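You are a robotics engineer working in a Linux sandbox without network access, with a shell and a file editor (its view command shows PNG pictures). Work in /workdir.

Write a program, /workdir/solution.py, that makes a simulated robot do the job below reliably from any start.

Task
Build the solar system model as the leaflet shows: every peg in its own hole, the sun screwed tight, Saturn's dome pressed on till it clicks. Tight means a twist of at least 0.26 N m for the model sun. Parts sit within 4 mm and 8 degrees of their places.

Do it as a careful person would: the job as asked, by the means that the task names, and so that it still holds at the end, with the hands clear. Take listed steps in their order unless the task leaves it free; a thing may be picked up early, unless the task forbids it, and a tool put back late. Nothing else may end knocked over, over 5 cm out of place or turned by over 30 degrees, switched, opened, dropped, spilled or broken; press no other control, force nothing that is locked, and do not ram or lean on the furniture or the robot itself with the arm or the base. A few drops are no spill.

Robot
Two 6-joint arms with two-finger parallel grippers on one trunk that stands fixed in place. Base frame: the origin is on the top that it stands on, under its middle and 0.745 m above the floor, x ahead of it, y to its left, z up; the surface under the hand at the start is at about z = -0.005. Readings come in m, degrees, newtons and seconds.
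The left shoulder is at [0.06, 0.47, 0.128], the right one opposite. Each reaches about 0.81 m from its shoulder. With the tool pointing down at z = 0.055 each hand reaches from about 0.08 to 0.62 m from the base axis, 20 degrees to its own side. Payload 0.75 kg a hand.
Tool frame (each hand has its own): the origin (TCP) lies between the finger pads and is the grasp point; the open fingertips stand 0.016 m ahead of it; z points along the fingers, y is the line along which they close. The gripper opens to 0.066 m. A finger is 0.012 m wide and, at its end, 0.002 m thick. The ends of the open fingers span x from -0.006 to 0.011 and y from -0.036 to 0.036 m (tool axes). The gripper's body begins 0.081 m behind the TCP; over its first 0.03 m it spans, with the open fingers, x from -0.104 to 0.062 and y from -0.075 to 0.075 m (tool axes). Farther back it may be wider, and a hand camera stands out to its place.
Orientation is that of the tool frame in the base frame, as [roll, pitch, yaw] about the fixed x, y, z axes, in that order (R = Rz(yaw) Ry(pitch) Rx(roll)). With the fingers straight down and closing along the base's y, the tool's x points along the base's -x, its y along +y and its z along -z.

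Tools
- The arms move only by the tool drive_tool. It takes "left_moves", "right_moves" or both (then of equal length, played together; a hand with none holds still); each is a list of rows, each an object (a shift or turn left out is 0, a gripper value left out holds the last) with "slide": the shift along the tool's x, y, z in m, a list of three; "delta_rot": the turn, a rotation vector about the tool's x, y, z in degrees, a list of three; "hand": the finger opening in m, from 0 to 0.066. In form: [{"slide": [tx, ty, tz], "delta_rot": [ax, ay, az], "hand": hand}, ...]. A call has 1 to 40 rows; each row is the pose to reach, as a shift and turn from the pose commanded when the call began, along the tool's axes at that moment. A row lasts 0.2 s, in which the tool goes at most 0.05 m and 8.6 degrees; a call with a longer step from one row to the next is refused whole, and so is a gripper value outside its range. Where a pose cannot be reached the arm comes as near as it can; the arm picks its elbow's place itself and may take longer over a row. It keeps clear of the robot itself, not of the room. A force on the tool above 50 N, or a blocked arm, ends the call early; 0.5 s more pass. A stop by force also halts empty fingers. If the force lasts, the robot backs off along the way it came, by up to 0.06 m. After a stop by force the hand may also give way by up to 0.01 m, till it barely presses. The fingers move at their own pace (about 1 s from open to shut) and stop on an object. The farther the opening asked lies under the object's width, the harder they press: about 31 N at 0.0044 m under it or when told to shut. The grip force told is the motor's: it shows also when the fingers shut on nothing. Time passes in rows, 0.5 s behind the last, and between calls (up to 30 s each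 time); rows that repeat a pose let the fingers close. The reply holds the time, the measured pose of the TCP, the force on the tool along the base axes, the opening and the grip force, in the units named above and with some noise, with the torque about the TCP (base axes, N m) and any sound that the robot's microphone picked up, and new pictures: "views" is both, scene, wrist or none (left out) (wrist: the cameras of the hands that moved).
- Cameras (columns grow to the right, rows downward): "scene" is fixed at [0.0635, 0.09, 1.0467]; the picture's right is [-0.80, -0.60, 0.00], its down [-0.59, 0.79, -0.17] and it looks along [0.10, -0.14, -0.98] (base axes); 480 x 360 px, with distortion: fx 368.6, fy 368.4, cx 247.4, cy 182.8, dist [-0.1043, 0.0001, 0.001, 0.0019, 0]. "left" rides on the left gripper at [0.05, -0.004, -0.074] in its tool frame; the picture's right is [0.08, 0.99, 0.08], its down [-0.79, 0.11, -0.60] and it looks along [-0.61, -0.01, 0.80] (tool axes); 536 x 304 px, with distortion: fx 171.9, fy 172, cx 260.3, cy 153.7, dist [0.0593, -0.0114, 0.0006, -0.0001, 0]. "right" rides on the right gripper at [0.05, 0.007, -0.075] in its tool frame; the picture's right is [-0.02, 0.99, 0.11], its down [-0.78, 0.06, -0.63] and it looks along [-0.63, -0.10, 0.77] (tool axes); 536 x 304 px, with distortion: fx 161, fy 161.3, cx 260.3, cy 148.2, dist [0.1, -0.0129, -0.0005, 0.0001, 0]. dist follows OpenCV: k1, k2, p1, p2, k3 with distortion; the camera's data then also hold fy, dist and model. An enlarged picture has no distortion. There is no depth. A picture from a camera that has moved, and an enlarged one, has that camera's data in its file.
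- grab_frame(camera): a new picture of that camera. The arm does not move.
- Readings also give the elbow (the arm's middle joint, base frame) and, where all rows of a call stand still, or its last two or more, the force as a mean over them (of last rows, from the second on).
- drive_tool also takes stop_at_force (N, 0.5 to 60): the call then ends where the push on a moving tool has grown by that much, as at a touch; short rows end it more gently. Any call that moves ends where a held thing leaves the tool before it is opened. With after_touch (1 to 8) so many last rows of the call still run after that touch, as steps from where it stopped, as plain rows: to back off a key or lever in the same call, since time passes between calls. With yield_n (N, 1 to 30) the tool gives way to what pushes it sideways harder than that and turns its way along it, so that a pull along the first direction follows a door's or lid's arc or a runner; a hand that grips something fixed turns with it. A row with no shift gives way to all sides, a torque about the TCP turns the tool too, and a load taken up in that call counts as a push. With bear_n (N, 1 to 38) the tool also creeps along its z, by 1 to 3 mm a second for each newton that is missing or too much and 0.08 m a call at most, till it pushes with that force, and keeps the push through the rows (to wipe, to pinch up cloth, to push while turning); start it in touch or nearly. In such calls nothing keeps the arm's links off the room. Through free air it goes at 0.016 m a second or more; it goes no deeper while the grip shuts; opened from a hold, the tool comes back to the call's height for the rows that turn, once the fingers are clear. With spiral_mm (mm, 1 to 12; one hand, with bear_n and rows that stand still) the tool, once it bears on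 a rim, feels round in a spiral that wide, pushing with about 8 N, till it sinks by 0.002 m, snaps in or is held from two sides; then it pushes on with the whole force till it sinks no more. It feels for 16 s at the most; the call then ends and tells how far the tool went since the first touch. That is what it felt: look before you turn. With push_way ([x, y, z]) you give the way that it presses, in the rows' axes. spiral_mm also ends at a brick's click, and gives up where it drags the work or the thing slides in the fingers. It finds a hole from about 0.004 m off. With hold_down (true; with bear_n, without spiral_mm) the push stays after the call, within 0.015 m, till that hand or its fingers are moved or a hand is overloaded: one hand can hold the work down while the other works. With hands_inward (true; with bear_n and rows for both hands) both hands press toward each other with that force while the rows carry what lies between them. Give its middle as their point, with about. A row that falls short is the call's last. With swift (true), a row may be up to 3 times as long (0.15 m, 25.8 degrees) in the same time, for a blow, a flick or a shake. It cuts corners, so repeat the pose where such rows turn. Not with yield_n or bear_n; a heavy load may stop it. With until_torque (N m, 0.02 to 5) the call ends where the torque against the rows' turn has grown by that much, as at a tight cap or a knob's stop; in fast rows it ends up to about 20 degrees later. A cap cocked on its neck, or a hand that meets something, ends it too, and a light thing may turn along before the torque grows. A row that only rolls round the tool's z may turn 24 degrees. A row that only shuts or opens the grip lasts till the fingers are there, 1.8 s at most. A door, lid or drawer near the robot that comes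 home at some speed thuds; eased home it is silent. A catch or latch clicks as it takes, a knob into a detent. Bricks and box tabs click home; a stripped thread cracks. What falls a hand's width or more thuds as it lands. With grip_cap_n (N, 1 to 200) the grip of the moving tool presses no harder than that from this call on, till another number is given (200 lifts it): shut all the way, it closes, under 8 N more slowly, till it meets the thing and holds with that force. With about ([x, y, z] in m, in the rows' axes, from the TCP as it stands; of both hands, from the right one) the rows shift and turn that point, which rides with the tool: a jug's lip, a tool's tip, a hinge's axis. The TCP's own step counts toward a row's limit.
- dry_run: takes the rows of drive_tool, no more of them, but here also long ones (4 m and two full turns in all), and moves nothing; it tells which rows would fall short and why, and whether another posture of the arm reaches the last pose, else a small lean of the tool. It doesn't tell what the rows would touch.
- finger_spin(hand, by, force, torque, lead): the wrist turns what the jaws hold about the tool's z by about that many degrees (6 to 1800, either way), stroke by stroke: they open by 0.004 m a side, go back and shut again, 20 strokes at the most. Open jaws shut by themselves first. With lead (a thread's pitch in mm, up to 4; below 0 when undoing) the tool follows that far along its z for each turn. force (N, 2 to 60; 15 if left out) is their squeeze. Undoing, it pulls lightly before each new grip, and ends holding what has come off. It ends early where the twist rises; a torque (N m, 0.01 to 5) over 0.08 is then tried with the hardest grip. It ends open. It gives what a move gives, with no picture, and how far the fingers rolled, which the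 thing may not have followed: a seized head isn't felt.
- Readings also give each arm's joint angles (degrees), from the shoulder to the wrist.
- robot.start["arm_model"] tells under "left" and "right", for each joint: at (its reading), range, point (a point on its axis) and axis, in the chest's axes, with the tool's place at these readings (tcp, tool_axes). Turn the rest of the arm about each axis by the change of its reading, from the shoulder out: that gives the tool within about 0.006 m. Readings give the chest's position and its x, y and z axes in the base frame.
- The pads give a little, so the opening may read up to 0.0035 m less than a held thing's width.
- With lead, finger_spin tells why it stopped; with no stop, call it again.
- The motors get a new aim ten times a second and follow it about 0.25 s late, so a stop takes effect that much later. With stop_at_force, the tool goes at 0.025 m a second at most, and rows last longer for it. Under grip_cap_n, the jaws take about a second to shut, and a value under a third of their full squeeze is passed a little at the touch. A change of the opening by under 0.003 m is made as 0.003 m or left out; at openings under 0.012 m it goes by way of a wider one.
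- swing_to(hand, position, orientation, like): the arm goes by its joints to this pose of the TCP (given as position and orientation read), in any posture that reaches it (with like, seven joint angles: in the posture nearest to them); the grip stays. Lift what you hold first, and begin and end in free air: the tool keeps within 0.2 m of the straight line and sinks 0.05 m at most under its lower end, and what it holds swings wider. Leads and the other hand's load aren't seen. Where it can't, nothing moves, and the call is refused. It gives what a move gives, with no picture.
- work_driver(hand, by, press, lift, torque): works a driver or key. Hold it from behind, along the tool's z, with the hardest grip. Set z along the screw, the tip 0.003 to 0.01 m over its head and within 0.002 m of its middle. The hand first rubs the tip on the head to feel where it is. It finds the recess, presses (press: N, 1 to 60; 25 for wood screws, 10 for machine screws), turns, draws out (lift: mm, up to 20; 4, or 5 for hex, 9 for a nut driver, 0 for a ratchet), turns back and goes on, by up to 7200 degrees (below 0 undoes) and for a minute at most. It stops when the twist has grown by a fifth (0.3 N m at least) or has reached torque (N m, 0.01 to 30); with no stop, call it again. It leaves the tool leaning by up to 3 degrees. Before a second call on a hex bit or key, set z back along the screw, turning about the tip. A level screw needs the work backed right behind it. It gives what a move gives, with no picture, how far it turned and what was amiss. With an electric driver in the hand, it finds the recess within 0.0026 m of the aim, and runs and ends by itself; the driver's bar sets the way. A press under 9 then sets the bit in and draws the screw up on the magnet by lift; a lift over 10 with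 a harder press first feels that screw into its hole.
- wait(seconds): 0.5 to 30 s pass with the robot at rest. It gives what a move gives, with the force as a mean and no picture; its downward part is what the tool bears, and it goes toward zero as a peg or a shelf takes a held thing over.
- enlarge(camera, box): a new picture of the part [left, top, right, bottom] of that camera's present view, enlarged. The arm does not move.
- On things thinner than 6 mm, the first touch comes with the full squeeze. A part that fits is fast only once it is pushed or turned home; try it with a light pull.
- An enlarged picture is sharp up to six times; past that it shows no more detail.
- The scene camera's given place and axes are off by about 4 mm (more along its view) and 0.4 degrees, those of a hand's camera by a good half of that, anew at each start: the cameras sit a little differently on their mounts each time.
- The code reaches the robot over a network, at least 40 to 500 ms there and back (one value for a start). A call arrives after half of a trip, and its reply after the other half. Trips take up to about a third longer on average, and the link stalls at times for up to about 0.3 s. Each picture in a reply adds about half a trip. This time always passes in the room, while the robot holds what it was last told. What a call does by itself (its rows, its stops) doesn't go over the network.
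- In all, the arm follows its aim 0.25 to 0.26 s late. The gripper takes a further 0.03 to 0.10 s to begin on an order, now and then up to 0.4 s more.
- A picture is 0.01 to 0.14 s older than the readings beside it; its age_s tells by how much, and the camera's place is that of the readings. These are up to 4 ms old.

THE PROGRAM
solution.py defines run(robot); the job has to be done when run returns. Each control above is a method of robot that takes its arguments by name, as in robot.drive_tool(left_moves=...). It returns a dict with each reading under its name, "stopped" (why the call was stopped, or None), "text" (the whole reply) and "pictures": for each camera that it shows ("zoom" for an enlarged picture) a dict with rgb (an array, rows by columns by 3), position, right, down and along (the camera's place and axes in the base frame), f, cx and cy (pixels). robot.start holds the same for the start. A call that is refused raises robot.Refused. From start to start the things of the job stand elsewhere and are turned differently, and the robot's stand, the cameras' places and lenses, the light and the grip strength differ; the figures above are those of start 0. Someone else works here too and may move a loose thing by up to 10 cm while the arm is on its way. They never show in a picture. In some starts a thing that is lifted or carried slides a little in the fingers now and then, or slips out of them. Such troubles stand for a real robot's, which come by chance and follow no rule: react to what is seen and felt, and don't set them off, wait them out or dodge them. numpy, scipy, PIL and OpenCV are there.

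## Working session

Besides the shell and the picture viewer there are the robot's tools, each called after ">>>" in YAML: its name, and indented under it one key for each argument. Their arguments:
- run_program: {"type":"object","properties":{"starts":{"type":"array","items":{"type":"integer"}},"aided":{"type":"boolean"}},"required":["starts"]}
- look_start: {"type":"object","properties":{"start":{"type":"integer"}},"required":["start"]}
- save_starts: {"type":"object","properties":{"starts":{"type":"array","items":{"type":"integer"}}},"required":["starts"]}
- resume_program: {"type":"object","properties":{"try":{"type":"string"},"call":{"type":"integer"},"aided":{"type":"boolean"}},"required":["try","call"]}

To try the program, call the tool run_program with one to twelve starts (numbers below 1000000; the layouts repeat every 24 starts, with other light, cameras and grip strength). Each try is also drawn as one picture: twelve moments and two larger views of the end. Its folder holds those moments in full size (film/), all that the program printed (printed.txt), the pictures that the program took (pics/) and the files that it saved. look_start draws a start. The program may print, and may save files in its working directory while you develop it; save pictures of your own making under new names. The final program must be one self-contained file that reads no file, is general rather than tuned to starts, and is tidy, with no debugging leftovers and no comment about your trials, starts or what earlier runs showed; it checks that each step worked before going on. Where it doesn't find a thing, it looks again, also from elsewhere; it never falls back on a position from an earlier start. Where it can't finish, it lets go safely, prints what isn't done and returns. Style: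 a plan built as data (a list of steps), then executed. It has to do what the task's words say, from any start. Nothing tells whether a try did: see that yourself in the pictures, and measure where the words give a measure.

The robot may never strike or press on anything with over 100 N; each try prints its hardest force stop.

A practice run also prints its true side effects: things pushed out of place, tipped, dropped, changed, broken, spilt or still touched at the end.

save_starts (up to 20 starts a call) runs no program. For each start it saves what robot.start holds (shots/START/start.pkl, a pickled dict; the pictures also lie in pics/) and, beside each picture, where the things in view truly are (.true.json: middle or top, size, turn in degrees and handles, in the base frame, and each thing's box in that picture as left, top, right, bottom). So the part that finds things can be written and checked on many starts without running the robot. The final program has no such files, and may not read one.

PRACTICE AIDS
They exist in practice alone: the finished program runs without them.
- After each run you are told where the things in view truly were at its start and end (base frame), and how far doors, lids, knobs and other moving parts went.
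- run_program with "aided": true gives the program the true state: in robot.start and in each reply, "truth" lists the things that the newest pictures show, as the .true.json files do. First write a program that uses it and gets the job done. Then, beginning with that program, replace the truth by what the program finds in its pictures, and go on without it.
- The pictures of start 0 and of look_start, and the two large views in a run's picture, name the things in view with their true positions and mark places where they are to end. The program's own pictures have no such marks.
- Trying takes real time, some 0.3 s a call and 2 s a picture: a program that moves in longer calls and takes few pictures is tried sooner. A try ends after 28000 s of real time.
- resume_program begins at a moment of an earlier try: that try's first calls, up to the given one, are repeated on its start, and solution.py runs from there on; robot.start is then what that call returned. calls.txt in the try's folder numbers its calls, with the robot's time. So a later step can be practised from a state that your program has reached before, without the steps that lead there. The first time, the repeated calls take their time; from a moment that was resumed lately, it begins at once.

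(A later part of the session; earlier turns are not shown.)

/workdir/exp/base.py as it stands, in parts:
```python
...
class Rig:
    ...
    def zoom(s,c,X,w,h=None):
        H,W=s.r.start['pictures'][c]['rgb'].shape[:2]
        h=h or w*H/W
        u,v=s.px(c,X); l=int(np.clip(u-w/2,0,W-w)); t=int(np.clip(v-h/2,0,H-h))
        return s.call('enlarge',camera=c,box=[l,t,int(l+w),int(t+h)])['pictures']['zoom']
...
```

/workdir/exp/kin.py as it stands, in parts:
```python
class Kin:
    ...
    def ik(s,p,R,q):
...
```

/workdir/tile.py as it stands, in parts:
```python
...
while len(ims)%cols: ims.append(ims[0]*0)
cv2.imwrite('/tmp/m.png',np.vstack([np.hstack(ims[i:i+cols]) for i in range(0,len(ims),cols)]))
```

```bash
cd /workdir; cat > exp/vis.py <<'E'
import numpy as np, cv2, itertools
def polar(r,deg): return np.array([r*np.cos(np.radians(deg)),r*np.sin(np.radians(deg)),0.])
HOLES={'mercury':polar(.044,250),'venus':polar(.0525,330),'earth':polar(.0613,200),'mars':polar(.0707,290),'jupiter':polar(.0797,140),'bowl':polar(.087,45),'uranus':polar(.0947,355),'neptune':polar(.1015,95),'moon':polar(.0891,218.7)}
ORBITS=[.044,.0525,.0613,.0707,.0797,.087,.0947,.1015]
RING_R,HOLE_R,SPOT_R=.0079,.0038,.0194
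def rod(v): return cv2.Rodrigues(np.asarray(v,float))[0]
def logm(R): return cv2.Rodrigues(R)[0].ravel()
def unit(v): return v/np.linalg.norm(v,axis=-1,keepdims=True)
def circle(n): a=np.arange(n)*2*np.pi/n; return np.c_[np.cos(a),np.sin(a),0*a]
class View:
    def __init__(s,p):
        s.rgb=p['rgb'].astype('f4'); s.f=p['f']; s.c=np.array([p['cx'],p['cy']])+OFF
        s.C=np.array(p['position'],float); M=np.array([p['right'],p['down'],p['along']]).T
        u,_,vt=np.linalg.svd(M); s.M=u@vt; s.h,s.w=s.rgb.shape[:2]; s.V=s.rgb.max(2)
    def px(s,X):
        d=(X-s.C)@s.M
        return s.c+s.f*d[...,:2]/np.maximum(d[...,2:],1e-3)
    def ray(s,uv):
        d=(np.asarray(uv,float)-s.c)/s.f
        return unit(np.concatenate([d,np.ones_like(d[...,:1])],-1)@s.M.T)
    def inside(s,uv,m=2): return (uv[...,0]>m)&(uv[...,0]<s.w-1-m)&(uv[...,1]>m)&(uv[...,1]<s.h-1-m)
OFF=0.
def sample(im,uv):
    uv=np.asarray(uv,'f4')
    return cv2.remap(im,uv[...,0],uv[...,1],cv2.INTER_LINEAR,borderMode=cv2.BORDER_REPLICATE)
def find_holes(v,z,centre,half=0.22):
    n=int(half*1000); g=np.stack(np.meshgrid(np.arange(-n,n)*.001+centre[0],np.arange(-n,n)*.001+centre[1],[z]),-1)[:,:,0]
    uv=v.px(g); L=cv2.GaussianBlur(np.log(sample(v.V,uv)+12),(0,0),0.8)
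    sh=lambda r:np.array([np.roll(L,(int(round(r*d[1])),int(round(r*d[0]))),(0,1)) for d in circle(12)])
    ring=sh(6); resp=np.minimum(ring.min(0)-L,2*(np.median(ring,0)-np.median(sh(11),0)))*v.inside(uv)
    pk=(resp==cv2.dilate(resp,np.ones((11,11))))&(resp>0.25)
    o=np.argsort(-resp[pk])[:16]
    return g[pk][o],uv[pk][o]
def match_holes(P):
    m=np.array([h[0]+1j*h[1] for h in HOLES.values()]); p=P[:,0]+1j*P[:,1]; best=(0,)
    for i,j in itertools.combinations(range(len(p)),2):
        k=(p[j]-p[i])/(m[None]-m[:,None]+1e-9)
        for a,b in zip(*np.nonzero(abs(abs(k)-1)<0.2)):
            d=abs((p[i]+k[a,b]*(m-m[a]))[:,None]-p[None]); e=d.min(1); sc=np.sum(np.maximum(0,1-(e/.009)**2))
            if sc>best[0]: best=(sc,np.nonzero(e<.009)[0],d.argmin(1)[e<.009],k[a,b],p[i]-k[a,b]*m[a])
    return best
def disc_model():
    P=[];N=[];K=[];G=[]
    def add(c,r,n,kind):
        d=circle(n); P.append(c+r*d); N.append(d); K.append(np.full(n,kind)); G.append(np.full(n,len(G)))
    for r in ORBITS: add(0,r,int(r*1500),0)
    for h in HOLES.values(): add(h,RING_R,24,-1)
    for h in HOLES.values(): add(h,HOLE_R,12,1)
    add(0,SPOT_R,40,-1)
    return [np.concatenate(a) for a in (P,N,K,G)]
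def pose_jac(v,X):
    d=(X-v.C)@v.M; x,y,z=d[:,0]/d[:,2],d[:,1]/d[:,2],d[:,2]; o=0*x
    return v.f*np.stack([np.c_[-1/z,o,x/z,x*y,-1-x*x,y],np.c_[o,-1/z,y/z,1+y*y,-x*y,-x]],1)
def nudge(v,d): v.C=v.C+v.M@d[:3]; v.M=v.M@rod(d[3:6])
def track(v,T,reach=(.003,.002,.0012,.001)):
    # T: (origin, scaled rotation)
    P,N,K,G=disc_model(); X=T[0]+P@T[1].T; Tn=np.cross([0,0,1],N)@T[1].T; Nw=N@T[1].T
    im=cv2.GaussianBlur(v.V,(0,0),0.7)
    for w in reach:
        uv=v.px(X); t=unit(v.px(X+1e-4*Tn)-uv); n=np.c_[t[:,1],-t[:,0]]
        sc=np.sum((v.px(X+1e-4*Nw)-uv)*n,1)/1e-4; n*=np.sign(sc)[:,None]; sc=abs(sc)
        span=np.clip(sc*w,1.2,20); off=np.linspace(-1,1,21)[None]*span[:,None]
        at=lambda o:sample(im,uv[:,None]+(off+o)[...,None]*n[:,None])
        gap=np.clip(sc*.0008,1.5,8)[:,None]
        a,b,c=at(-gap),at(0),at(gap); e=at(.8)-at(-.8)
        resp=np.where(K[:,None]==0,b-(a+c)/2,K[:,None]*e)
        i=resp.argmax(1); ii=np.clip(i,1,19); r=np.arange(len(i))
        y0,y1,y2=resp[r,ii-1],resp[r,ii],resp[r,ii+1]
        d=off[r,ii]+span/10*np.clip((y0-y2)/(2*(y0-2*y1+y2)-1e-9),-1,1)
        ok=(i==ii)&v.inside(uv,4)&(sc>450)&((X-v.C)@v.M[:,2]>.02)&np.where(K==0,(b-np.maximum(a,c))[r,ii]>3,y1>9)
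        if ok.sum()<40: return None
        J=np.c_[np.einsum('nij,ni->nj',pose_jac(v,X),n),K==-1,K==1][ok]; dd=d[ok]; x=np.zeros(8)
        s=np.median(span)
        for _ in range(10):
            res=dd-J@x; s=max(0.15,min(s,3*np.median(abs(res)))); wt=1/(1+(res/s)**2)**2
            H=(J.T*wt)@J+np.diag([100,100,100,10,10,10,1,1]); x=np.linalg.solve(H,(J.T*wt)@dd)
        nudge(v,x)
    res=dd-J@x; good=abs(res)<0.5
    return dict(n=good.sum(),frac=good.mean(),rms=res[good].std(),cov=np.linalg.inv(H)[:6,:6]*0.3**2,res=(res/sc[ok])[good],idx=np.nonzero(ok)[0][good],bias=x[6:])
def locate(v,T):
    P,uv=find_holes(v,T[0][2],T[0])
    if len(P)<4: return None
    m=match_holes(P)
    if m[0]<3.2: return None
    X=T[0]+np.array(list(HOLES.values()))[m[1]]@T[1].T
    for _ in range(8):
        J=pose_jac(v,X).reshape(-1,6); e=(uv[m[2]]-v.px(X)).ravel()
        nudge(v,np.linalg.solve(J.T@J+np.diag([1e5]*3+[1e3]*3),J.T@e))
    return track(v,T)
E
cat > exp/an1.py <<'E'
import sys; sys.path.insert(0,'exp')
from base import *; exec(open('exp/kin.py').read()); from vis import *
import vis
run=sys.argv[1]; log=pickle.load(open(run+'/log.pkl','rb'))
t={t['name']:t for t in log[0][2]['truth']}['orbit disc']; s=t['size'][0]/.23
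T=(np.array([*t['centre'][:2],t['foot_top_z'][0]+0.0165*s]),s*rod([0,0,np.radians(t['yaw'])]))
out={}; RES=[];IDX=[]
for i,(name,kw,r) in enumerate(log):
    if name!='enlarge' or kw['camera']=='scene': continue
    p=dict(r['pictures']['zoom']); p['rgb']=cv2.imread(f'{run}/pics/{i:03d}_zoom.png')
    if p['rgb'] is None: print('missing',i); continue
    p['rgb']=p['rgb'][:,:,::-1]
    v=View(p); C0,M0=v.C.copy(),v.M.copy(); o=locate(v,T)
    if o and o['n']>200 and o['frac']>0.7:
        out[i]=dict(h=kw['camera'],C0=C0,M0=M0,C=v.C,M=v.M,cov=o['cov'],n=o['n'],rms=o['rms'],bias=o['bias']); 
        if log[i-1][0]=='swing_to': RES.append(o['res']); IDX.append(o['idx'])
pickle.dump((T,out),open(run+'/loc.pkl','wb'))
print(len(out),len(RES),np.median([o['rms'] for o in out.values()]),np.median([o['n'] for o in out.values()]),np.median([o['bias'] for o in out.values()],0))
RES=np.concatenate(RES);IDX=np.concatenate(IDX);P,N,K,G=disc_model()
for g in range(G.max()+1):
    m=G[IDX]==g; print(g,m.sum(),np.linalg.lstsq(np.c_[N[IDX[m],:2],np.ones(m.sum())],RES[m]*1000,rcond=None)[0].round(2),end='; ')
E
ls runs/006_start1 ; ls runs/006_start1/pics | tail -2; time python3 exp/an1.py runs/006_start1;  python3 exp/an1.py runs/006_start26
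```

```text
calls.txt
film
film.png
log.pkl
pics
printed.txt
solution.py
810_zoom.json
810_zoom.png
missing 6
missing 8
missing 10
missing 12
missing 14
missing 16
missing 30
missing 32
missing 34
missing 36
missing 38
missing 40
missing 42
missing 56
missing 58
missing 60
missing 62
missing 64
missing 66
missing 68
missing 82
missing 84
missing 86
missing 88
missing 90
missing 92
missing 94
missing 108
missing 110
missing 112
missing 114
missing 116
missing 118
missing 120
missing 134
missing 136
missing 138
missing 140
missing 142
missing 144
missing 146
missing 160
missing 162
missing 164
missing 166
missing 168
missing 170
missing 172
missing 186
missing 188
missing 190
missing 192
missing 194
missing 196
missing 198
missing 212
missing 214
missing 216
missing 218
missing 220
missing 222
missing 224
missing 238
missing 240
missing 242
missing 244
missing 246
missing 248
missing 250
missing 252
missing 268
missing 270
missing 272
missing 274
missing 276
missing 278
missing 280
missing 282
missing 300
missing 302
missing 304
missing 306
missing 308
missing 310
missing 312
missing 314
missing 316
missing 336
missing 338
missing 340
missing 342
missing 344
missing 346
missing 348
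missing 350
missing 352
missing 372
missing 374
missing 376
missing 378
missing 380
missing 382
missing 384
missing 386
missing 388
missing 390
missing 392
missing 414
missing 416
missing 418
missing 420
missing 422
missing 424
missing 426
missing 428
missing 430
missing 432
missing 434
missing 436
missing 460
missing 462
missing 464
missing 466
missing 468
missing 470
missing 472
missing 474
missing 476
missing 478
missing 480
missing 482
missing 484
missing 512
missing 514
missing 516
missing 518
missing 520
missing 522
missing 524
missing 526
missing 528
missing 530
missing 532
missing 534
missing 536
missing 538
missing 568
missing 570
missing 572
missing 574
missing 576
missing 578
missing 580
missing 582
missing 584
missing 586
missing 588
missing 590
missing 592
missing 594
missing 596
missing 598
missing 624
missing 626
missing 628
missing 630
missing 632
missing 634
missing 636
missing 638
missing 640
missing 642
missing 652
missing 654
missing 656
missing 658
missing 660
missing 678
missing 680
missing 682
missing 684
missing 686
missing 688
missing 690
missing 692
missing 712
missing 714
missing 716
missing 736
missing 738
missing 740
missing 742
missing 744
missing 746
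missing 748
missing 750
missing 752
122 0 0.22501609226637384 860.5 [-0.2208 -0.31  ]
missing 6
missing 8
missing 10
missing 12
missing 14
missing 16
missing 30
missing 32
missing 34
missing 36
missing 38
missing 40
missing 42
missing 54
missing 56
missing 58
missing 60
missing 62
missing 64
missing 66
missing 80
missing 82
missing 84
missing 86
missing 88
missing 90
missing 92
missing 106
missing 108
missing 110
missing 112
missing 114
missing 116
missing 118
missing 132
missing 134
missing 136
missing 138
missing 140
missing 142
missing 144
missing 156
missing 158
missing 160
missing 162
missing 164
missing 166
missing 168
missing 182
missing 184
missing 186
missing 188
missing 190
missing 192
missing 194
missing 208
missing 210
missing 212
missing 214
missing 216
missing 218
missing 220
missing 234
missing 236
missing 238
missing 240
missing 242
missing 244
missing 246
missing 262
missing 264
missing 266
missing 268
missing 270
missing 272
missing 274
missing 276
missing 292
missing 294
missing 296
missing 298
missing 300
missing 302
missing 304
missing 306
missing 308
missing 326
missing 328
missing 330
missing 332
missing 334
missing 336
missing 338
missing 340
missing 342
missing 344
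missing 364
missing 366
missing 368
missing 370
missing 372
missing 374
missing 376
missing 378
missing 380
missing 382
missing 384
missing 404
missing 406
missing 408
missing 410
missing 412
missing 414
missing 416
missing 418
missing 420
missing 422
missing 424
missing 426
missing 450
missing 452
missing 454
missing 456
missing 458
missing 460
missing 462
missing 464
missing 466
missing 468
missing 470
missing 472
missing 474
missing 500
missing 502
missing 504
missing 506
missing 508
missing 510
missing 512
missing 514
missing 516
missing 518
missing 520
missing 522
missing 524
missing 526
missing 556
missing 558
missing 560
missing 562
missing 564
missing 566
missing 568
missing 570
missing 572
missing 574
missing 576
missing 578
missing 580
missing 582
missing 584
missing 616
missing 618
missing 620
missing 622
missing 624
missing 626
missing 628
missing 630
missing 632
missing 654
missing 656
missing 658
missing 660
missing 662
missing 664
missing 666
missing 668
missing 670
missing 688
missing 690
missing 692
missing 694
missing 696
missing 698
missing 700
missing 702
missing 708
missing 710
missing 712
missing 714
missing 716
missing 718
missing 720
missing 722
missing 724
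missing 746
missing 748
missing 750
missing 752
missing 754
missing 756
missing 758
missing 760
missing 762
110 0 0.22956902292096326 803.0 [-0.0496 -0.7577][ WARN:0@0.275] global loadsave.cpp:275 findDecoder imread_('runs/006_start1/pics/006_zoom.png'): can't open/read file: check file path/integrity
[ WARN:0@0.275] global loadsave.cpp:275 findDecoder imread_('runs/006_start1/pics/008_zoom.png'): can't open/read file: check file path/integrity
[ WARN:0@0.275] global loadsave.cpp:275 findDecoder imread_('runs/006_start1/pics/010_zoom.png'): can't open/read file: check file path/integrity
[ WARN:0@0.275] global loadsave.cpp:275 findDecoder imread_('runs/006_start1/pics/012_zoom.png'): can't open/read file: check file path/integrity
[ WARN:0@0.275] global loadsave.cpp:275 findDecoder imread_('runs/006_start1/pics/014_zoom.png'): can't open/read file: check file path/integrity
[ WARN:0@0.275] global loadsave.cpp:275 findDecoder imread_('runs/006_start1/pics/016_zoom.png'): can't open/read file: check file path/integrity
[ WARN:0@0.874] global loadsave.cpp:275 findDecoder imread_('runs/006_start1/pics/030_zoom.png'): can't open/read file: check file path/integrity
[ WARN:0@0.875] global loadsave.cpp:275 findDecoder imread_('runs/006_start1/pics/032_zoom.png'): can't open/read file: check file path/integrity
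[ WARN:0@0.875] global loadsave.cpp:275 findDecoder imread_('runs/006_start1/pics/034_zoom.png'): can't open/read file: check file path/integrity
[ WARN:0@0.875] global loadsave.cpp:275 findDecoder imread_('runs/006_start1/pics/036_zoom.png'): can't open/read file: check file path/integrity
[ WARN:0@0.875] global loadsave.cpp:275 findDecoder imread_('runs/006_start1/pics/038_zoom.png'): can't open/read file: check file path/integrity
[ WARN:0@0.875] global loadsave.cpp:275 findDecoder imread_('runs/006_start1/pics/040_zoom.png'): can't open/read file: check file path/integrity
[ WARN:0@0.875] global loadsave.cpp:275 findDecoder imread_('runs/006_start1/pics/042_zoom.png'): can't open/read file: check file path/integrity
[ WARN:0@1.446] global loadsave.cpp:275 findDecoder imread_('runs/006_start1/pics/056_zoom.png'): can't open/read file: check file path/integrity
[ WARN:0@1.446] global loadsave.cpp:275 findDecoder imread_('runs/006_start1/pics/058_zoom.png'): can't open/read file: check file path/integrity
[ WARN:0@1.446] global loadsave.cpp:275 findDecoder imread_('runs/006_start1/pics/060_zoom.png'): can't open/read file: check file path/integrity
[ WARN:0@1.446] global loadsave.cpp:275 findDecoder imread_('runs/006_start1/pics/062_zoom.png'): can't open/read file: check file path/integrity
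[ WARN:0@1.446] global loadsave.cpp:275 findDecoder imread_('runs/006_start1/pics/064_zoom.png'): can't open/read file: check file path/integrity
[ WARN:0@1.446] global loadsave.cpp:275 findDecoder imread_('runs/006_start1/pics/066_zoom.png'): can't open/read file: check file path/integrity
[ WARN:0@1.446] global loadsave.cpp:275 findDecoder imread_('runs/006_start1/pics/068_zoom.png'): can't open/read file: check file path/integrity
[ WARN:0@2.023] global loadsave.cpp:275 findDecoder imread_('runs/006_start1/pics/082_zoom.png'): can't open/read file: check file path/integrity
[ WARN:0@2.023] global loadsave.cpp:275 findDecoder imread_('runs/006_start1/pics/084_zoom.png'): can't open/read file: check file path/integrity
[ WARN:0@2.023] global loadsave.cpp:275 findDecoder imread_('runs/006_start1/pics/086_zoom.png'): can't open/read file: check file path/integrity
[ WARN:0@2.023] global loadsave.cpp:275 findDecoder imread_('runs/006_start1/pics/088_zoom.png'): can't open/read file: check file path/integrity
[ WARN:0@2.023] global loadsave.cpp:275 findDecoder imread_('runs/006_start1/pics/090_zoom.png'): can't open/read file: check file path/integrity
[ WARN:0@2.023] global loadsave.cpp:275 findDecoder imread_('runs/006_start1/pics/092_zoom.png'): can't open/read file: check file path/integrity
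[ WARN:0@2.023] global loadsave.cpp:275 findDecoder imread_('runs/006_start1/pics/094_zoom.png'): can't open/read file: check file path/integrity
[ WARN:0@2.599] global loadsave.cpp:275 findDecoder imread_('runs/006_start1/pics/108_zoom.png'): can't open/read file: check file path/integrity
[ WARN:0@2.599] global loadsave.cpp:275 findDecoder imread_('runs/006_start1/pics/110_zoom.png'): can't open/read file: check file path/integrity
[ WARN:0@2.599] global loadsave.cpp:275 findDecoder imread_('runs/006_start1/pics/112_zoom.png'): can't open/read file: check file path/integrity
[ WARN:0@2.599] global loadsave.cpp:275 findDecoder imread_('runs/006_start1/pics/114_zoom.png'): can't open/read file: check file path/integrity
[ WARN:0@2.599] global loadsave.cpp:275 findDecoder imread_('runs/006_start1/pics/116_zoom.png'): can't open/read file: check file path/integrity
[ WARN:0@2.599] global loadsave.cpp:275 findDecoder imread_('runs/006_start1/pics/118_zoom.png'): can't open/read file: check file path/integrity
[ WARN:0@2.599] global loadsave.cpp:275 findDecoder imread_('runs/006_start1/pics/120_zoom.png'): can't open/read file: check file path/integrity
[ WARN:0@3.188] global loadsave.cpp:275 findDecoder imread_('runs/006_start1/pics/134_zoom.png'): can't open/read file: check file path/integrity
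[ WARN:0@3.188] global loadsave.cpp:275 findDecoder imread_('runs/006_start1/pics/136_zoom.png'): can't open/read file: check file path/integrity
[ WARN:0@3.188] global loadsave.cpp:275 findDecoder imread_('runs/006_start1/pics/138_zoom.png'): can't open/read file: check file path/integrity
[ WARN:0@3.188] global loadsave.cpp:275 findDecoder imread_('runs/006_start1/pics/140_zoom.png'): can't open/read file: check file path/integrity
[ WARN:0@3.188] global loadsave.cpp:275 findDecoder imread_('runs/006_start1/pics/142_zoom.png'): can't open/read file: check file path/integrity
[ WARN:0@3.188] global loadsave.cpp:275 findDecoder imread_('runs/006_start1/pics/144_zoom.png'): can't open/read file: check file path/integrity
[ WARN:0@3.188] global loadsave.cpp:275 findDecoder imread_('runs/006_start1/pics/146_zoom.png'): can't open/read file: check file path/integrity
[ WARN:0@3.769] global loadsave.cpp:275 findDecoder imread_('runs/006_start1/pics/160_zoom.png'): can't open/read file: check file path/integrity
[ WARN:0@3.769] global loadsave.cpp:275 findDecoder imread_('runs/006_start1/pics/162_zoom.png'): can't open/read file: check file path/integrity
[ WARN:0@3.769] global loadsave.cpp:275 findDecoder imread_('runs/006_start1/pics/164_zoom.png'): can't open/read file: check file path/integrity
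[ WARN:0@3.769] global loadsave.cpp:275 findDecoder imread_('runs/006_start1/pics/166_zoom.png'): can't open/read file: check file path/integrity
[ WARN:0@3.769] global loadsave.cpp:275 findDecoder imread_('runs/006_start1/pics/168_zoom.png'): can't open/read file: check file path/integrity
[ WARN:0@3.769] global loadsave.cpp:275 findDecoder imread_('runs/006_start1/pics/170_zoom.png'): can't open/read file: check file path/integrity
[ WARN:0@3.769] global loadsave.cpp:275 findDecoder imread_('runs/006_start1/pics/172_zoom.png'): can't open/read file: check file path/integrity
[ WARN:0@4.380] global loadsave.cpp:275 findDecoder imread_('runs/006_start1/pics/186_zoom.png'): can't open/read file: check file path/integrity
[ WARN:0@4.380] global loadsave.cpp:275 findDecoder imread_('runs/006_start1/pics/188_zoom.png'): can't open/read file: check file path/integrity
[ WARN:0@4.380] global loadsave.cpp:275 findDecoder imread_('runs/006_start1/pics/190_zoom.png'): can't open/read file: check file path/integrity
[ WARN:0@4.380] global loadsave.cpp:275 findDecoder imread_('runs/006_start1/pics/192_zoom.png'): can't open/read file: check file path/integrity
[ WARN:0@4.380] global loadsave.cpp:275 findDecoder imread_('runs/006_start1/pics/194_zoom.png'): can't open/read file: check file path/integrity
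[ WARN:0@4.380] global loadsave.cpp:275 findDecoder imread_('runs/006_start1/pics/196_zoom.png'): can't open/read file: check file path/integrity
[ WARN:0@4.380] global loadsave.cpp:275 findDecoder imread_('runs/006_start1/pics/198_zoom.png'): can't open/read file: check file path/integrity
[ WARN:0@4.958] global loadsave.cpp:275 findDecoder imread_('runs/006_start1/pics/212_zoom.png'): can't open/read file: check file path/integrity
[ WARN:0@4.958] global loadsave.cpp:275 findDecoder imread_('runs/006_start1/pics/214_zoom.png'): can't open/read file: check file path/integrity
[ WARN:0@4.958] global loadsave.cpp:275 findDecoder imread_('runs/006_start1/pics/216_zoom.png'): can't open/read file: check file path/integrity
[ WARN:0@4.958] global loadsave.cpp:275 findDecoder imread_('runs/006_start1/pics/218_zoom.png'): can't open/read file: check file path/integrity
[ WARN:0@4.958] global loadsave.cpp:275 findDecoder imread_('runs/006_start1/pics/220_zoom.png'): can't open/read file: check file path/integrity
[ WARN:0@4.958] global loadsave.cpp:275 findDecoder imread_('runs/006_start1/pics/222_zoom.png'): can't open/read file: check file path/integrity
[ WARN:0@4.958] global loadsave.cpp:275 findDecoder imread_('runs/006_start1/pics/224_zoom.png'): can't open/read file: check file path/integrity
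[ WARN:0@5.572] global loadsave.cpp:275 findDecoder imread_('runs/006_start1/pics/238_zoom.png'): can't open/read file: check file path/integrity
[ WARN:0@5.572] global loadsave.cpp:275 findDecoder imread_('runs/006_start1/pics/240_zoom.png'): can't open/read file: check file path/integrity
[ WARN:0@5.572] global loadsave.cpp:275 findDecoder imread_('runs/006_start1/pics/242_zoom.png'): can't open/read file: check file path/integrity
[ WARN:0@5.572] global loadsave.cpp:275 findDecoder imread_('runs/006_start1/pics/244_zoom.png'): can't open/read file: check file path/integrity
[ WARN:0@5.572] global loadsave.cpp:275 findDecoder imread_('runs/006_start1/pics/246_zoom.png'): can't open/read file: check file path/integrity
[ WARN:0@5.572] global loadsave.cpp:275 findDecoder imread_('runs/006_start1/pics/248_zoom.png'): can't open/read file: check file path/integrity
[ WARN:0@5.572] global loadsave.cpp:275 findDecoder imread_('runs/006_start1/pics/250_zoom.png'): can't open/read file: check file path/integrity
[ WARN:0@5.572] global loadsave.cpp:275 findDecoder imread_('runs/006_start1/pics/252_zoom.png'): can't open/read file: check file path/integrity
[ WARN:0@6.268] global loadsave.cpp:275 findDecoder imread_('runs/006_start1/pics/268_zoom.png'): can't open/read file: check file path/integrity
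[ WARN:0@6.268] global loadsave.cpp:275 findDecoder imread_('runs/006_start1/pics/270_zoom.png'): can't open/read file: check file path/integrity
[ WARN:0@6.268] global loadsave.cpp:275 findDecoder imread_('runs/006_start1/pics/272_zoom.png'): can't open/read file: check file path/integrity
[ WARN:0@6.268] global loadsave.cpp:275 findDecoder imread_('runs/006_start1/pics/274_zoom.png'): can't open/read file: check file path/integrity
[ WARN:0@6.268] global loadsave.cpp:275 findDecoder imread_('runs/006_start1/pics/276_zoom.png'): can't open/read file: check file path/integrity
[ WARN:0@6.268] global loadsave.cpp:275 findDecoder imread_('runs/006_start1/pics/278_zoom.png'): can't open/read file: check file path/integrity
[ WARN:0@6.268] global loadsave.cpp:275 findDecoder imread_('runs/006_start1/pics/280_zoom.png'): can't open/read file: check file path/integrity
[ WARN:0@6.268] global loadsave.cpp:275 findDecoder imread_('runs/006_start1/pics/282_zoom.png'): can't open/read file: check file path/integrity
[ WARN:0@7.027] global loadsave.cpp:275 findDecoder imread_('runs/006_start1/pics/300_zoom.png'): can't open/read file: check file path/integrity
[ WARN:0@7.027] global loadsave.cpp:275 findDecoder imread_('runs/006_start1/pics/302_zoom.png'): can't open/read file: check file path/integrity
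[ WARN:0@7.027] global loadsave.cpp:275 findDecoder imread_('runs/006_start1/pics/304_zoom.png'): can't open/read file: check file path/integrity
[ WARN:0@7.027] global loadsave.cpp:275 findDecoder imread_('runs/006_start1/pics/306_zoom.png'): can't open/read file: check file path/integrity
[ WARN:0@7.027] global loadsave.cpp:275 findDecoder imread_('runs/006_start1/pics/308_zoom.png'): can't open/read file: check file path/integrity
[ WARN:0@7.027] global loadsave.cpp:275 findDecoder imread_('runs/006_start1/pics/310_zoom.png'): can't open/read file: check file path/integrity
[ WARN:0@7.027] global loadsave.cpp:275 findDecoder imread_('runs/006_start1/pics/312_zoom.png'): can't open/read file: check file path/integrity
[ WARN:0@7.027] global loadsave.cpp:275 findDecoder imread_('runs/006_start1/pics/314_zoom.png'): can't open/read file: check file path/integrity
< truncated lines 87-328 >
...RN:0@10.306] global loadsave.cpp:275 findDecoder imread_('runs/006_start26/pics/456_zoom.png'): can't open/read file: check file path/integrity
[ WARN:0@10.306] global loadsave.cpp:275 findDecoder imread_('runs/006_start26/pics/458_zoom.png'): can't open/read file: check file path/integrity
[ WARN:0@10.306] global loadsave.cpp:275 findDecoder imread_('runs/006_start26/pics/460_zoom.png'): can't open/read file: check file path/integrity
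[ WARN:0@10.306] global loadsave.cpp:275 findDecoder imread_('runs/006_start26/pics/462_zoom.png'): can't open/read file: check file path/integrity
[ WARN:0@10.306] global loadsave.cpp:275 findDecoder imread_('runs/006_start26/pics/464_zoom.png'): can't open/read file: check file path/integrity
[ WARN:0@10.306] global loadsave.cpp:275 findDecoder imread_('runs/006_start26/pics/466_zoom.png'): can't open/read file: check file path/integrity
[ WARN:0@10.306] global loadsave.cpp:275 findDecoder imread_('runs/006_start26/pics/468_zoom.png'): can't open/read file: check file path/integrity
[ WARN:0@10.306] global loadsave.cpp:275 findDecoder imread_('runs/006_start26/pics/470_zoom.png'): can't open/read file: check file path/integrity
[ WARN:0@10.306] global loadsave.cpp:275 findDecoder imread_('runs/006_start26/pics/472_zoom.png'): can't open/read file: check file path/integrity
[ WARN:0@10.306] global loadsave.cpp:275 findDecoder imread_('runs/006_start26/pics/474_zoom.png'): can't open/read file: check file path/integrity
[ WARN:0@11.531] global loadsave.cpp:275 findDecoder imread_('runs/006_start26/pics/500_zoom.png'): can't open/read file: check file path/integrity
[ WARN:0@11.531] global loadsave.cpp:275 findDecoder imread_('runs/006_start26/pics/502_zoom.png'): can't open/read file: check file path/integrity
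[ WARN:0@11.531] global loadsave.cpp:275 findDecoder imread_('runs/006_start26/pics/504_zoom.png'): can't open/read file: check file path/integrity
[ WARN:0@11.531] global loadsave.cpp:275 findDecoder imread_('runs/006_start26/pics/506_zoom.png'): can't open/read file: check file path/integrity
[ WARN:0@11.531] global loadsave.cpp:275 findDecoder imread_('runs/006_start26/pics/508_zoom.png'): can't open/read file: check file path/integrity
[ WARN:0@11.531] global loadsave.cpp:275 findDecoder imread_('runs/006_start26/pics/510_zoom.png'): can't open/read file: check file path/integrity
[ WARN:0@11.531] global loadsave.cpp:275 findDecoder imread_('runs/006_start26/pics/512_zoom.png'): can't open/read file: check file path/integrity
[ WARN:0@11.531] global loadsave.cpp:275 findDecoder imread_('runs/006_start26/pics/514_zoom.png'): can't open/read file: check file path/integrity
[ WARN:0@11.531] global loadsave.cpp:275 findDecoder imread_('runs/006_start26/pics/516_zoom.png'): can't open/read file: check file path/integrity
[ WARN:0@11.531] global loadsave.cpp:275 findDecoder imread_('runs/006_start26/pics/518_zoom.png'): can't open/read file: check file path/integrity
[ WARN:0@11.531] global loadsave.cpp:275 findDecoder imread_('runs/006_start26/pics/520_zoom.png'): can't open/read file: check file path/integrity
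[ WARN:0@11.531] global loadsave.cpp:275 findDecoder imread_('runs/006_start26/pics/522_zoom.png'): can't open/read file: check file path/integrity
[ WARN:0@11.531] global loadsave.cpp:275 findDecoder imread_('runs/006_start26/pics/524_zoom.png'): can't open/read file: check file path/integrity
[ WARN:0@11.531] global loadsave.cpp:275 findDecoder imread_('runs/006_start26/pics/526_zoom.png'): can't open/read file: check file path/integrity
[ WARN:0@12.847] global loadsave.cpp:275 findDecoder imread_('runs/006_start26/pics/556_zoom.png'): can't open/read file: check file path/integrity
[ WARN:0@12.848] global loadsave.cpp:275 findDecoder imread_('runs/006_start26/pics/558_zoom.png'): can't open/read file: check file path/integrity
[ WARN:0@12.848] global loadsave.cpp:275 findDecoder imread_('runs/006_start26/pics/560_zoom.png'): can't open/read file: check file path/integrity
[ WARN:0@12.848] global loadsave.cpp:275 findDecoder imread_('runs/006_start26/pics/562_zoom.png'): can't open/read file: check file path/integrity
[ WARN:0@12.848] global loadsave.cpp:275 findDecoder imread_('runs/006_start26/pics/564_zoom.png'): can't open/read file: check file path/integrity
[ WARN:0@12.848] global loadsave.cpp:275 findDecoder imread_('runs/006_start26/pics/566_zoom.png'): can't open/read file: check file path/integrity
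[ WARN:0@12.848] global loadsave.cpp:275 findDecoder imread_('runs/006_start26/pics/568_zoom.png'): can't open/read file: check file path/integrity
[ WARN:0@12.848] global loadsave.cpp:275 findDecoder imread_('runs/006_start26/pics/570_zoom.png'): can't open/read file: check file path/integrity
[ WARN:0@12.848] global loadsave.cpp:275 findDecoder imread_('runs/006_start26/pics/572_zoom.png'): can't open/read file: check file path/integrity
[ WARN:0@12.848] global loadsave.cpp:275 findDecoder imread_('runs/006_start26/pics/574_zoom.png'): can't open/read file: check file path/integrity
[ WARN:0@12.848] global loadsave.cpp:275 findDecoder imread_('runs/006_start26/pics/576_zoom.png'): can't open/read file: check file path/integrity
[ WARN:0@12.848] global loadsave.cpp:275 findDecoder imread_('runs/006_start26/pics/578_zoom.png'): can't open/read file: check file path/integrity
[ WARN:0@12.848] global loadsave.cpp:275 findDecoder imread_('runs/006_start26/pics/580_zoom.png'): can't open/read file: check file path/integrity
[ WARN:0@12.848] global loadsave.cpp:275 findDecoder imread_('runs/006_start26/pics/582_zoom.png'): can't open/read file: check file path/integrity
[ WARN:0@12.848] global loadsave.cpp:275 findDecoder imread_('runs/006_start26/pics/584_zoom.png'): can't open/read file: check file path/integrity
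[ WARN:0@14.100] global loadsave.cpp:275 findDecoder imread_('runs/006_start26/pics/616_zoom.png'): can't open/read file: check file path/integrity
[ WARN:0@14.100] global loadsave.cpp:275 findDecoder imread_('runs/006_start26/pics/618_zoom.png'): can't open/read file: check file path/integrity
[ WARN:0@14.100] global loadsave.cpp:275 findDecoder imread_('runs/006_start26/pics/620_zoom.png'): can't open/read file: check file path/integrity
[ WARN:0@14.100] global loadsave.cpp:275 findDecoder imread_('runs/006_start26/pics/622_zoom.png'): can't open/read file: check file path/integrity
[ WARN:0@14.100] global loadsave.cpp:275 findDecoder imread_('runs/006_start26/pics/624_zoom.png'): can't open/read file: check file path/integrity
[ WARN:0@14.100] global loadsave.cpp:275 findDecoder imread_('runs/006_start26/pics/626_zoom.png'): can't open/read file: check file path/integrity
[ WARN:0@14.100] global loadsave.cpp:275 findDecoder imread_('runs/006_start26/pics/628_zoom.png'): can't open/read file: check file path/integrity
[ WARN:0@14.100] global loadsave.cpp:275 findDecoder imread_('runs/006_start26/pics/630_zoom.png'): can't open/read file: check file path/integrity
[ WARN:0@14.100] global loadsave.cpp:275 findDecoder imread_('runs/006_start26/pics/632_zoom.png'): can't open/read file: check file path/integrity
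[ WARN:0@14.917] global loadsave.cpp:275 findDecoder imread_('runs/006_start26/pics/654_zoom.png'): can't open/read file: check file path/integrity
[ WARN:0@14.917] global loadsave.cpp:275 findDecoder imread_('runs/006_start26/pics/656_zoom.png'): can't open/read file: check file path/integrity
[ WARN:0@14.917] global loadsave.cpp:275 findDecoder imread_('runs/006_start26/pics/658_zoom.png'): can't open/read file: check file path/integrity
[ WARN:0@14.917] global loadsave.cpp:275 findDecoder imread_('runs/006_start26/pics/660_zoom.png'): can't open/read file: check file path/integrity
[ WARN:0@14.917] global loadsave.cpp:275 findDecoder imread_('runs/006_start26/pics/662_zoom.png'): can't open/read file: check file path/integrity
[ WARN:0@14.917] global loadsave.cpp:275 findDecoder imread_('runs/006_start26/pics/664_zoom.png'): can't open/read file: check file path/integrity
[ WARN:0@14.917] global loadsave.cpp:275 findDecoder imread_('runs/006_start26/pics/666_zoom.png'): can't open/read file: check file path/integrity
[ WARN:0@14.917] global loadsave.cpp:275 findDecoder imread_('runs/006_start26/pics/668_zoom.png'): can't open/read file: check file path/integrity
[ WARN:0@14.917] global loadsave.cpp:275 findDecoder imread_('runs/006_start26/pics/670_zoom.png'): can't open/read file: check file path/integrity
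[ WARN:0@15.568] global loadsave.cpp:275 findDecoder imread_('runs/006_start26/pics/688_zoom.png'): can't open/read file: check file path/integrity
[ WARN:0@15.568] global loadsave.cpp:275 findDecoder imread_('runs/006_start26/pics/690_zoom.png'): can't open/read file: check file path/integrity
[ WARN:0@15.568] global loadsave.cpp:275 findDecoder imread_('runs/006_start26/pics/692_zoom.png'): can't open/read file: check file path/integrity
[ WARN:0@15.568] global loadsave.cpp:275 findDecoder imread_('runs/006_start26/pics/694_zoom.png'): can't open/read file: check file path/integrity
[ WARN:0@15.568] global loadsave.cpp:275 findDecoder imread_('runs/006_start26/pics/696_zoom.png'): can't open/read file: check file path/integrity
[ WARN:0@15.568] global loadsave.cpp:275 findDecoder imread_('runs/006_start26/pics/698_zoom.png'): can't open/read file: check file path/integrity
[ WARN:0@15.568] global loadsave.cpp:275 findDecoder imread_('runs/006_start26/pics/700_zoom.png'): can't open/read file: check file path/integrity
[ WARN:0@15.568] global loadsave.cpp:275 findDecoder imread_('runs/006_start26/pics/702_zoom.png'): can't open/read file: check file path/integrity
[ WARN:0@15.730] global loadsave.cpp:275 findDecoder imread_('runs/006_start26/pics/708_zoom.png'): can't open/read file: check file path/integrity
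[ WARN:0@15.730] global loadsave.cpp:275 findDecoder imread_('runs/006_start26/pics/710_zoom.png'): can't open/read file: check file path/integrity
[ WARN:0@15.730] global loadsave.cpp:275 findDecoder imread_('runs/006_start26/pics/712_zoom.png'): can't open/read file: check file path/integrity
[ WARN:0@15.730] global loadsave.cpp:275 findDecoder imread_('runs/006_start26/pics/714_zoom.png'): can't open/read file: check file path/integrity
[ WARN:0@15.730] global loadsave.cpp:275 findDecoder imread_('runs/006_start26/pics/716_zoom.png'): can't open/read file: check file path/integrity
[ WARN:0@15.730] global loadsave.cpp:275 findDecoder imread_('runs/006_start26/pics/718_zoom.png'): can't open/read file: check file path/integrity
[ WARN:0@15.730] global loadsave.cpp:275 findDecoder imread_('runs/006_start26/pics/720_zoom.png'): can't open/read file: check file path/integrity
[ WARN:0@15.730] global loadsave.cpp:275 findDecoder imread_('runs/006_start26/pics/722_zoom.png'): can't open/read file: check file path/integrity
[ WARN:0@15.730] global loadsave.cpp:275 findDecoder imread_('runs/006_start26/pics/724_zoom.png'): can't open/read file: check file path/integrity
[ WARN:0@16.735] global loadsave.cpp:275 findDecoder imread_('runs/006_start26/pics/746_zoom.png'): can't open/read file: check file path/integrity
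[ WARN:0@16.735] global loadsave.cpp:275 findDecoder imread_('runs/006_start26/pics/748_zoom.png'): can't open/read file: check file path/integrity
[ WARN:0@16.735] global loadsave.cpp:275 findDecoder imread_('runs/006_start26/pics/750_zoom.png'): can't open/read file: check file path/integrity
[ WARN:0@16.735] global loadsave.cpp:275 findDecoder imread_('runs/006_start26/pics/752_zoom.png'): can't open/read file: check file path/integrity
[ WARN:0@16.735] global loadsave.cpp:275 findDecoder imread_('runs/006_start26/pics/754_zoom.png'): can't open/read file: check file path/integrity
[ WARN:0@16.735] global loadsave.cpp:275 findDecoder imread_('runs/006_start26/pics/756_zoom.png'): can't open/read file: check file path/integrity
[ WARN:0@16.735] global loadsave.cpp:275 findDecoder imread_('runs/006_start26/pics/758_zoom.png'): can't open/read file: check file path/integrity
[ WARN:0@16.735] global loadsave.cpp:275 findDecoder imread_('runs/006_start26/pics/760_zoom.png'): can't open/read file: check file path/integrity
[ WARN:0@16.735] global loadsave.cpp:275 findDecoder imread_('runs/006_start26/pics/762_zoom.png'): can't open/read file: check file path/integrity
Traceback (most recent call last):
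  File "/workdir/exp/an1.py", line 19, in <module>
    RES=np.concatenate(RES);IDX=np.concatenate(IDX);P,N,K,G=disc_model()
ValueError: need at least one array to concatenate
```

```bash
cd /workdir; python3 - <<'E'
s=open('exp/an1.py').read()
s=s.replace("out={}; RES","import glob\nfiles=dict(zip([i for i,l in enumerate(log) if l[0]=='enlarge'],sorted(glob.glob(run+'/pics/*zoom.png'),key=lambda f:int(f.split('/')[-1].split('_')[0]))))\nout={}; RES").replace("cv2.imread(f'{run}/pics/{i:03d}_zoom.png')","cv2.imread(files[i])")
open('exp/an1.py','w').write(s)
E
python3 exp/an1.py runs/006_start1 2>&1 | tail -3; echo; python3 exp/an1.py runs/006_start26 2>&1 | tail -3; df -h /workdir | tail -1; du -sh runs
```

```text
360 72 0.1940687337102368 909.0 [-0.2168 -0.3193]
0 3483 [ 0.01 -0.01 -0.07]; 1 3798 [ 0.02 -0.02  0.04]; 2 4418 [ 0.02 -0.01 -0.12]; 3 5329 [ 0.02 -0.02  0.07]; 4 5125 [-0.05  0.05 -0.22]; 5 5796 [ 0.01 -0.02  0.06]; 6 6691 [-0.06  0.06  0.1 ]; 7 7534 [-0.   -0.02 -0.05]; 8 1346 [-0.09  0.02 -0.08]; 9 1381 [ 0.07 -0.08 -0.06]; 10 1074 [-0.04  0.11 -0.09]; 11 1280 [-0.07 -0.12 -0.03]; 12 1262 [0.02 0.2  0.01]; 13 1179 [0.03 0.15 0.03]; 14 1254 [0.04 0.07 0.05]; 15 1033 [-0.02  0.26  0.15]; 16 1254 [ 0.12 -0.22 -0.02]; 17 735 [-0.12 -0.04 -0.05]; 18 715 [ 0.08 -0.14  0.02]; 19 686 [-0.08  0.03 -0.04]; 20 706 [-0.05 -0.17 -0.11]; 21 672 [0.06 0.02 0.01]; 22 603 [0.05 0.05 0.06]; 23 677 [0.07 0.   0.04]; 24 595 [-0.01  0.02 -0.06]; 25 607 [ 0.14 -0.26  0.05]; 26 2267 [0.02 0.   0.07]; 
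355 67 0.21088764467546006 835.0 [-0.0317 -0.7668]
0 3109 [ 0.01 -0.   -0.08]; 1 3282 [ 0.02 -0.02  0.04]; 2 3901 [ 0.01 -0.01 -0.12]; 3 4679 [ 0.01 -0.02  0.06]; 4 4220 [-0.06  0.04 -0.21]; 5 4994 [ 0.01 -0.02  0.06]; 6 5736 [-0.06  0.05  0.09]; 7 6561 [ 0.    0.01 -0.04]; 8 1214 [-0.11  0.01 -0.11]; 9 1389 [ 0.06 -0.03 -0.04]; 10 833 [-0.03  0.14 -0.12]; 11 1188 [-0.07 -0.11 -0.01]; 12 881 [0.01 0.22 0.05]; 13 1092 [0.05 0.17 0.05]; 14 1172 [0.04 0.07 0.01]; 15 721 [-0.03  0.29  0.11]; 16 1117 [ 0.09 -0.18 -0.03]; 17 686 [-0.08 -0.06 -0.08]; 18 722 [ 0.06 -0.15  0.01]; 19 554 [-0.01  0.01 -0.06]; 20 651 [-0.03 -0.17 -0.12]; 21 494 [0.06 0.02 0.02]; 22 579 [0.06 0.02 0.11]; 23 653 [ 0.07 -0.01  0.06]; 24 449 [0.04 0.02 0.  ]; 25 542 [ 0.14 -0.23 -0.01]; 26 2101 [0.02 0.   0.14]; /dev/vda        252G  1.6G   80G   2% /
202M	runs
```

```bash
cd /workdir; python3 - <<'E'
s=open('exp/vis.py').read()
import re
s=re.sub(r"HOLES=.*\nORBITS=.*\nRING_R.*\n","HOLES={'mercury':polar(.046,250),'venus':polar(.055,330),'earth':polar(.064,200),'mars':polar(.074,290),'jupiter':polar(.083,140),'bowl':polar(.091,45),'uranus':polar(.099,355),'neptune':polar(.106,95),'moon':polar(.0931,218.95)}\nORBITS=[.046,.055,.064,.074,.083,.091,.099,.106]\nRING_R,HOLE_R,SPOT_R=.0082,.0039,.0202\n",s)
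open('exp/vis.py','w').write(s)
s=open('exp/an1.py').read().replace('/.23','/.24').replace('0.0165*s','0.018*s')
open('exp/an1.py','w').write(s)
E
python3 exp/an1.py runs/006_start1 2>&1 | tail -3; echo; python3 exp/an1.py runs/006_start26 2>&1 | head -1
cat > exp/plot.py <<'E'
import numpy as np,cv2
COL=[(200,0,0),(0,150,0),(0,0,220),(0,150,200),(200,0,200),(0,0,0),(150,150,0),(120,120,120)]
def panel(series,title='',w=520,h=300,line=True):
    im=np.full((h,w,3),255,np.uint8)
    xs=np.concatenate([s[0] for s in series]);ys=np.concatenate([s[1] for s in series])
    x0,x1,y0,y1=np.nanmin(xs),np.nanmax(xs),np.nanmin(ys),np.nanmax(ys)
    f=lambda x,y:(int(50+(x-x0)/(x1-x0+1e-12)*(w-60)),int(h-20-(y-y0)/(y1-y0+1e-12)*(h-40)))
    for t in np.linspace(0,1,5):
        y=y0+t*(y1-y0);x=x0+t*(x1-x0)
        cv2.line(im,f(x0,y),f(x1,y),(225,)*3);cv2.line(im,f(x,y0),f(x,y1),(225,)*3)
        cv2.putText(im,'%.3g'%y,(2,f(x0,y)[1]+4),0,.38,(0,0,0));cv2.putText(im,'%.3g'%x,(f(x,y0)[0]-20,h-5),0,.38,(0,0,0))
    for k,(x,y) in enumerate(series):
        P=[f(a,b) for a,b in zip(x,y) if np.isfinite(a+b)]
        for p in P: cv2.circle(im,p,2,COL[k%8],-1)
        if line: cv2.polylines(im,[np.array(P)],False,COL[k%8],1,cv2.LINE_AA)
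    cv2.putText(im,title,(60,13),0,.45,(0,0,0)); return im
def grid(ims,cols,f='/tmp/m.png'):
    ims=list(ims)
    H=max(i.shape[0] for i in ims);W=max(i.shape[1] for i in ims)
    ims=[np.pad(i,((0,H-i.shape[0]),(0,W-i.shape[1]),(0,0))) for i in ims]
    while len(ims)%cols: ims.append(ims[0]*0)
    cv2.imwrite(f,np.vstack([np.hstack(ims[i:i+cols]) for i in range(0,len(ims),cols)]))
E
cat > exp/an2.py <<'E'
import sys; sys.path.insert(0,'exp')
from base import *; exec(open('exp/kin.py').read()); from vis import *; from plot import *
ims=[]
for run in sys.argv[1:]:
    log=pickle.load(open(run+'/log.pkl','rb')); T,out=pickle.load(open(run+'/loc.pkl','rb')); st=log[0][2]
    h='left'; k=Kin(st,h); q=st['pictures'][h]
    mp,mR=k.R0.T@(q['position']-k.tcp),k.R0.T@np.array([q['right'],q['down'],q['along']]).T
    mR=Rot.from_matrix(mR).as_matrix()
    for j in range(6):
        A=[]
        for i,l in enumerate(log):
            if l[2].get('j')==j and i+1 in out:
                o=out[i+1]; qq=[]
                for C,M in((o['C0'],o['M0']),(o['C'],o['M'])):
                    R=M@mR.T; qq.append(k.ik(C-R@mp,R,l[2]['qc']))
                A.append(np.degrees([l[2]['qc'][j],qq[0][j],qq[1][j]]))
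        A=np.array(A); c=A[:,0].mean(); off=(A[:,2]-A[:,1]).mean()
        ims.append(panel([(A[:,0]-c,A[:,1]-c),(A[:,0]-c,A[:,2]-c-off)],f'j{j} true-read {off:.2f}',w=480,h=250))
grid(ims,3)
E
python3 exp/an2.py runs/006_start1 runs/006_start26 2>&1 | tail
```

```text
360 72 0.1776149593193116 975.0 [-0.1323 -0.2176]
0 3601 [ 0.03 -0.02 -0.1 ]; 1 3925 [ 0.04 -0.02 -0.09]; 2 4521 [ 0.05 -0.02 -0.07]; 3 5470 [ 0.03 -0.03 -0.05]; 4 5901 [-0.04  0.06  0.03]; 5 5999 [ 0.03 -0.03 -0.03]; 6 6832 [-0.04  0.05  0.06]; 7 7767 [ 0.03 -0.03 -0.  ]; 8 1356 [-0.05  0.01 -0.08]; 9 1394 [-0.   -0.01 -0.07]; 10 1083 [-0.05  0.06 -0.1 ]; 11 1282 [-0.07 -0.07 -0.03]; 12 1097 [-0.15  0.29  0.  ]; 13 1175 [-0.03  0.13  0.02]; 14 1218 [0.02 0.1  0.04]; 15 975 [-0.06  0.3   0.15]; 16 1381 [-0.02 -0.03 -0.02]; 17 741 [-0.08 -0.04 -0.05]; 18 711 [-0.01 -0.09  0.01]; 19 684 [-0.09 -0.04 -0.05]; 20 728 [-0.06 -0.09 -0.11]; 21 644 [-0.14  0.15 -0.01]; 22 586 [-0.02  0.01  0.05]; 23 658 [0.04 0.03 0.04]; 24 579 [-0.03  0.07 -0.09]; 25 703 [-0.02 -0.08  0.07]; 26 2230 [ 0.05 -0.01  0.08]; 
359 71 0.1987357845337732 880.0 [ 0.0688 -0.7   ]
```

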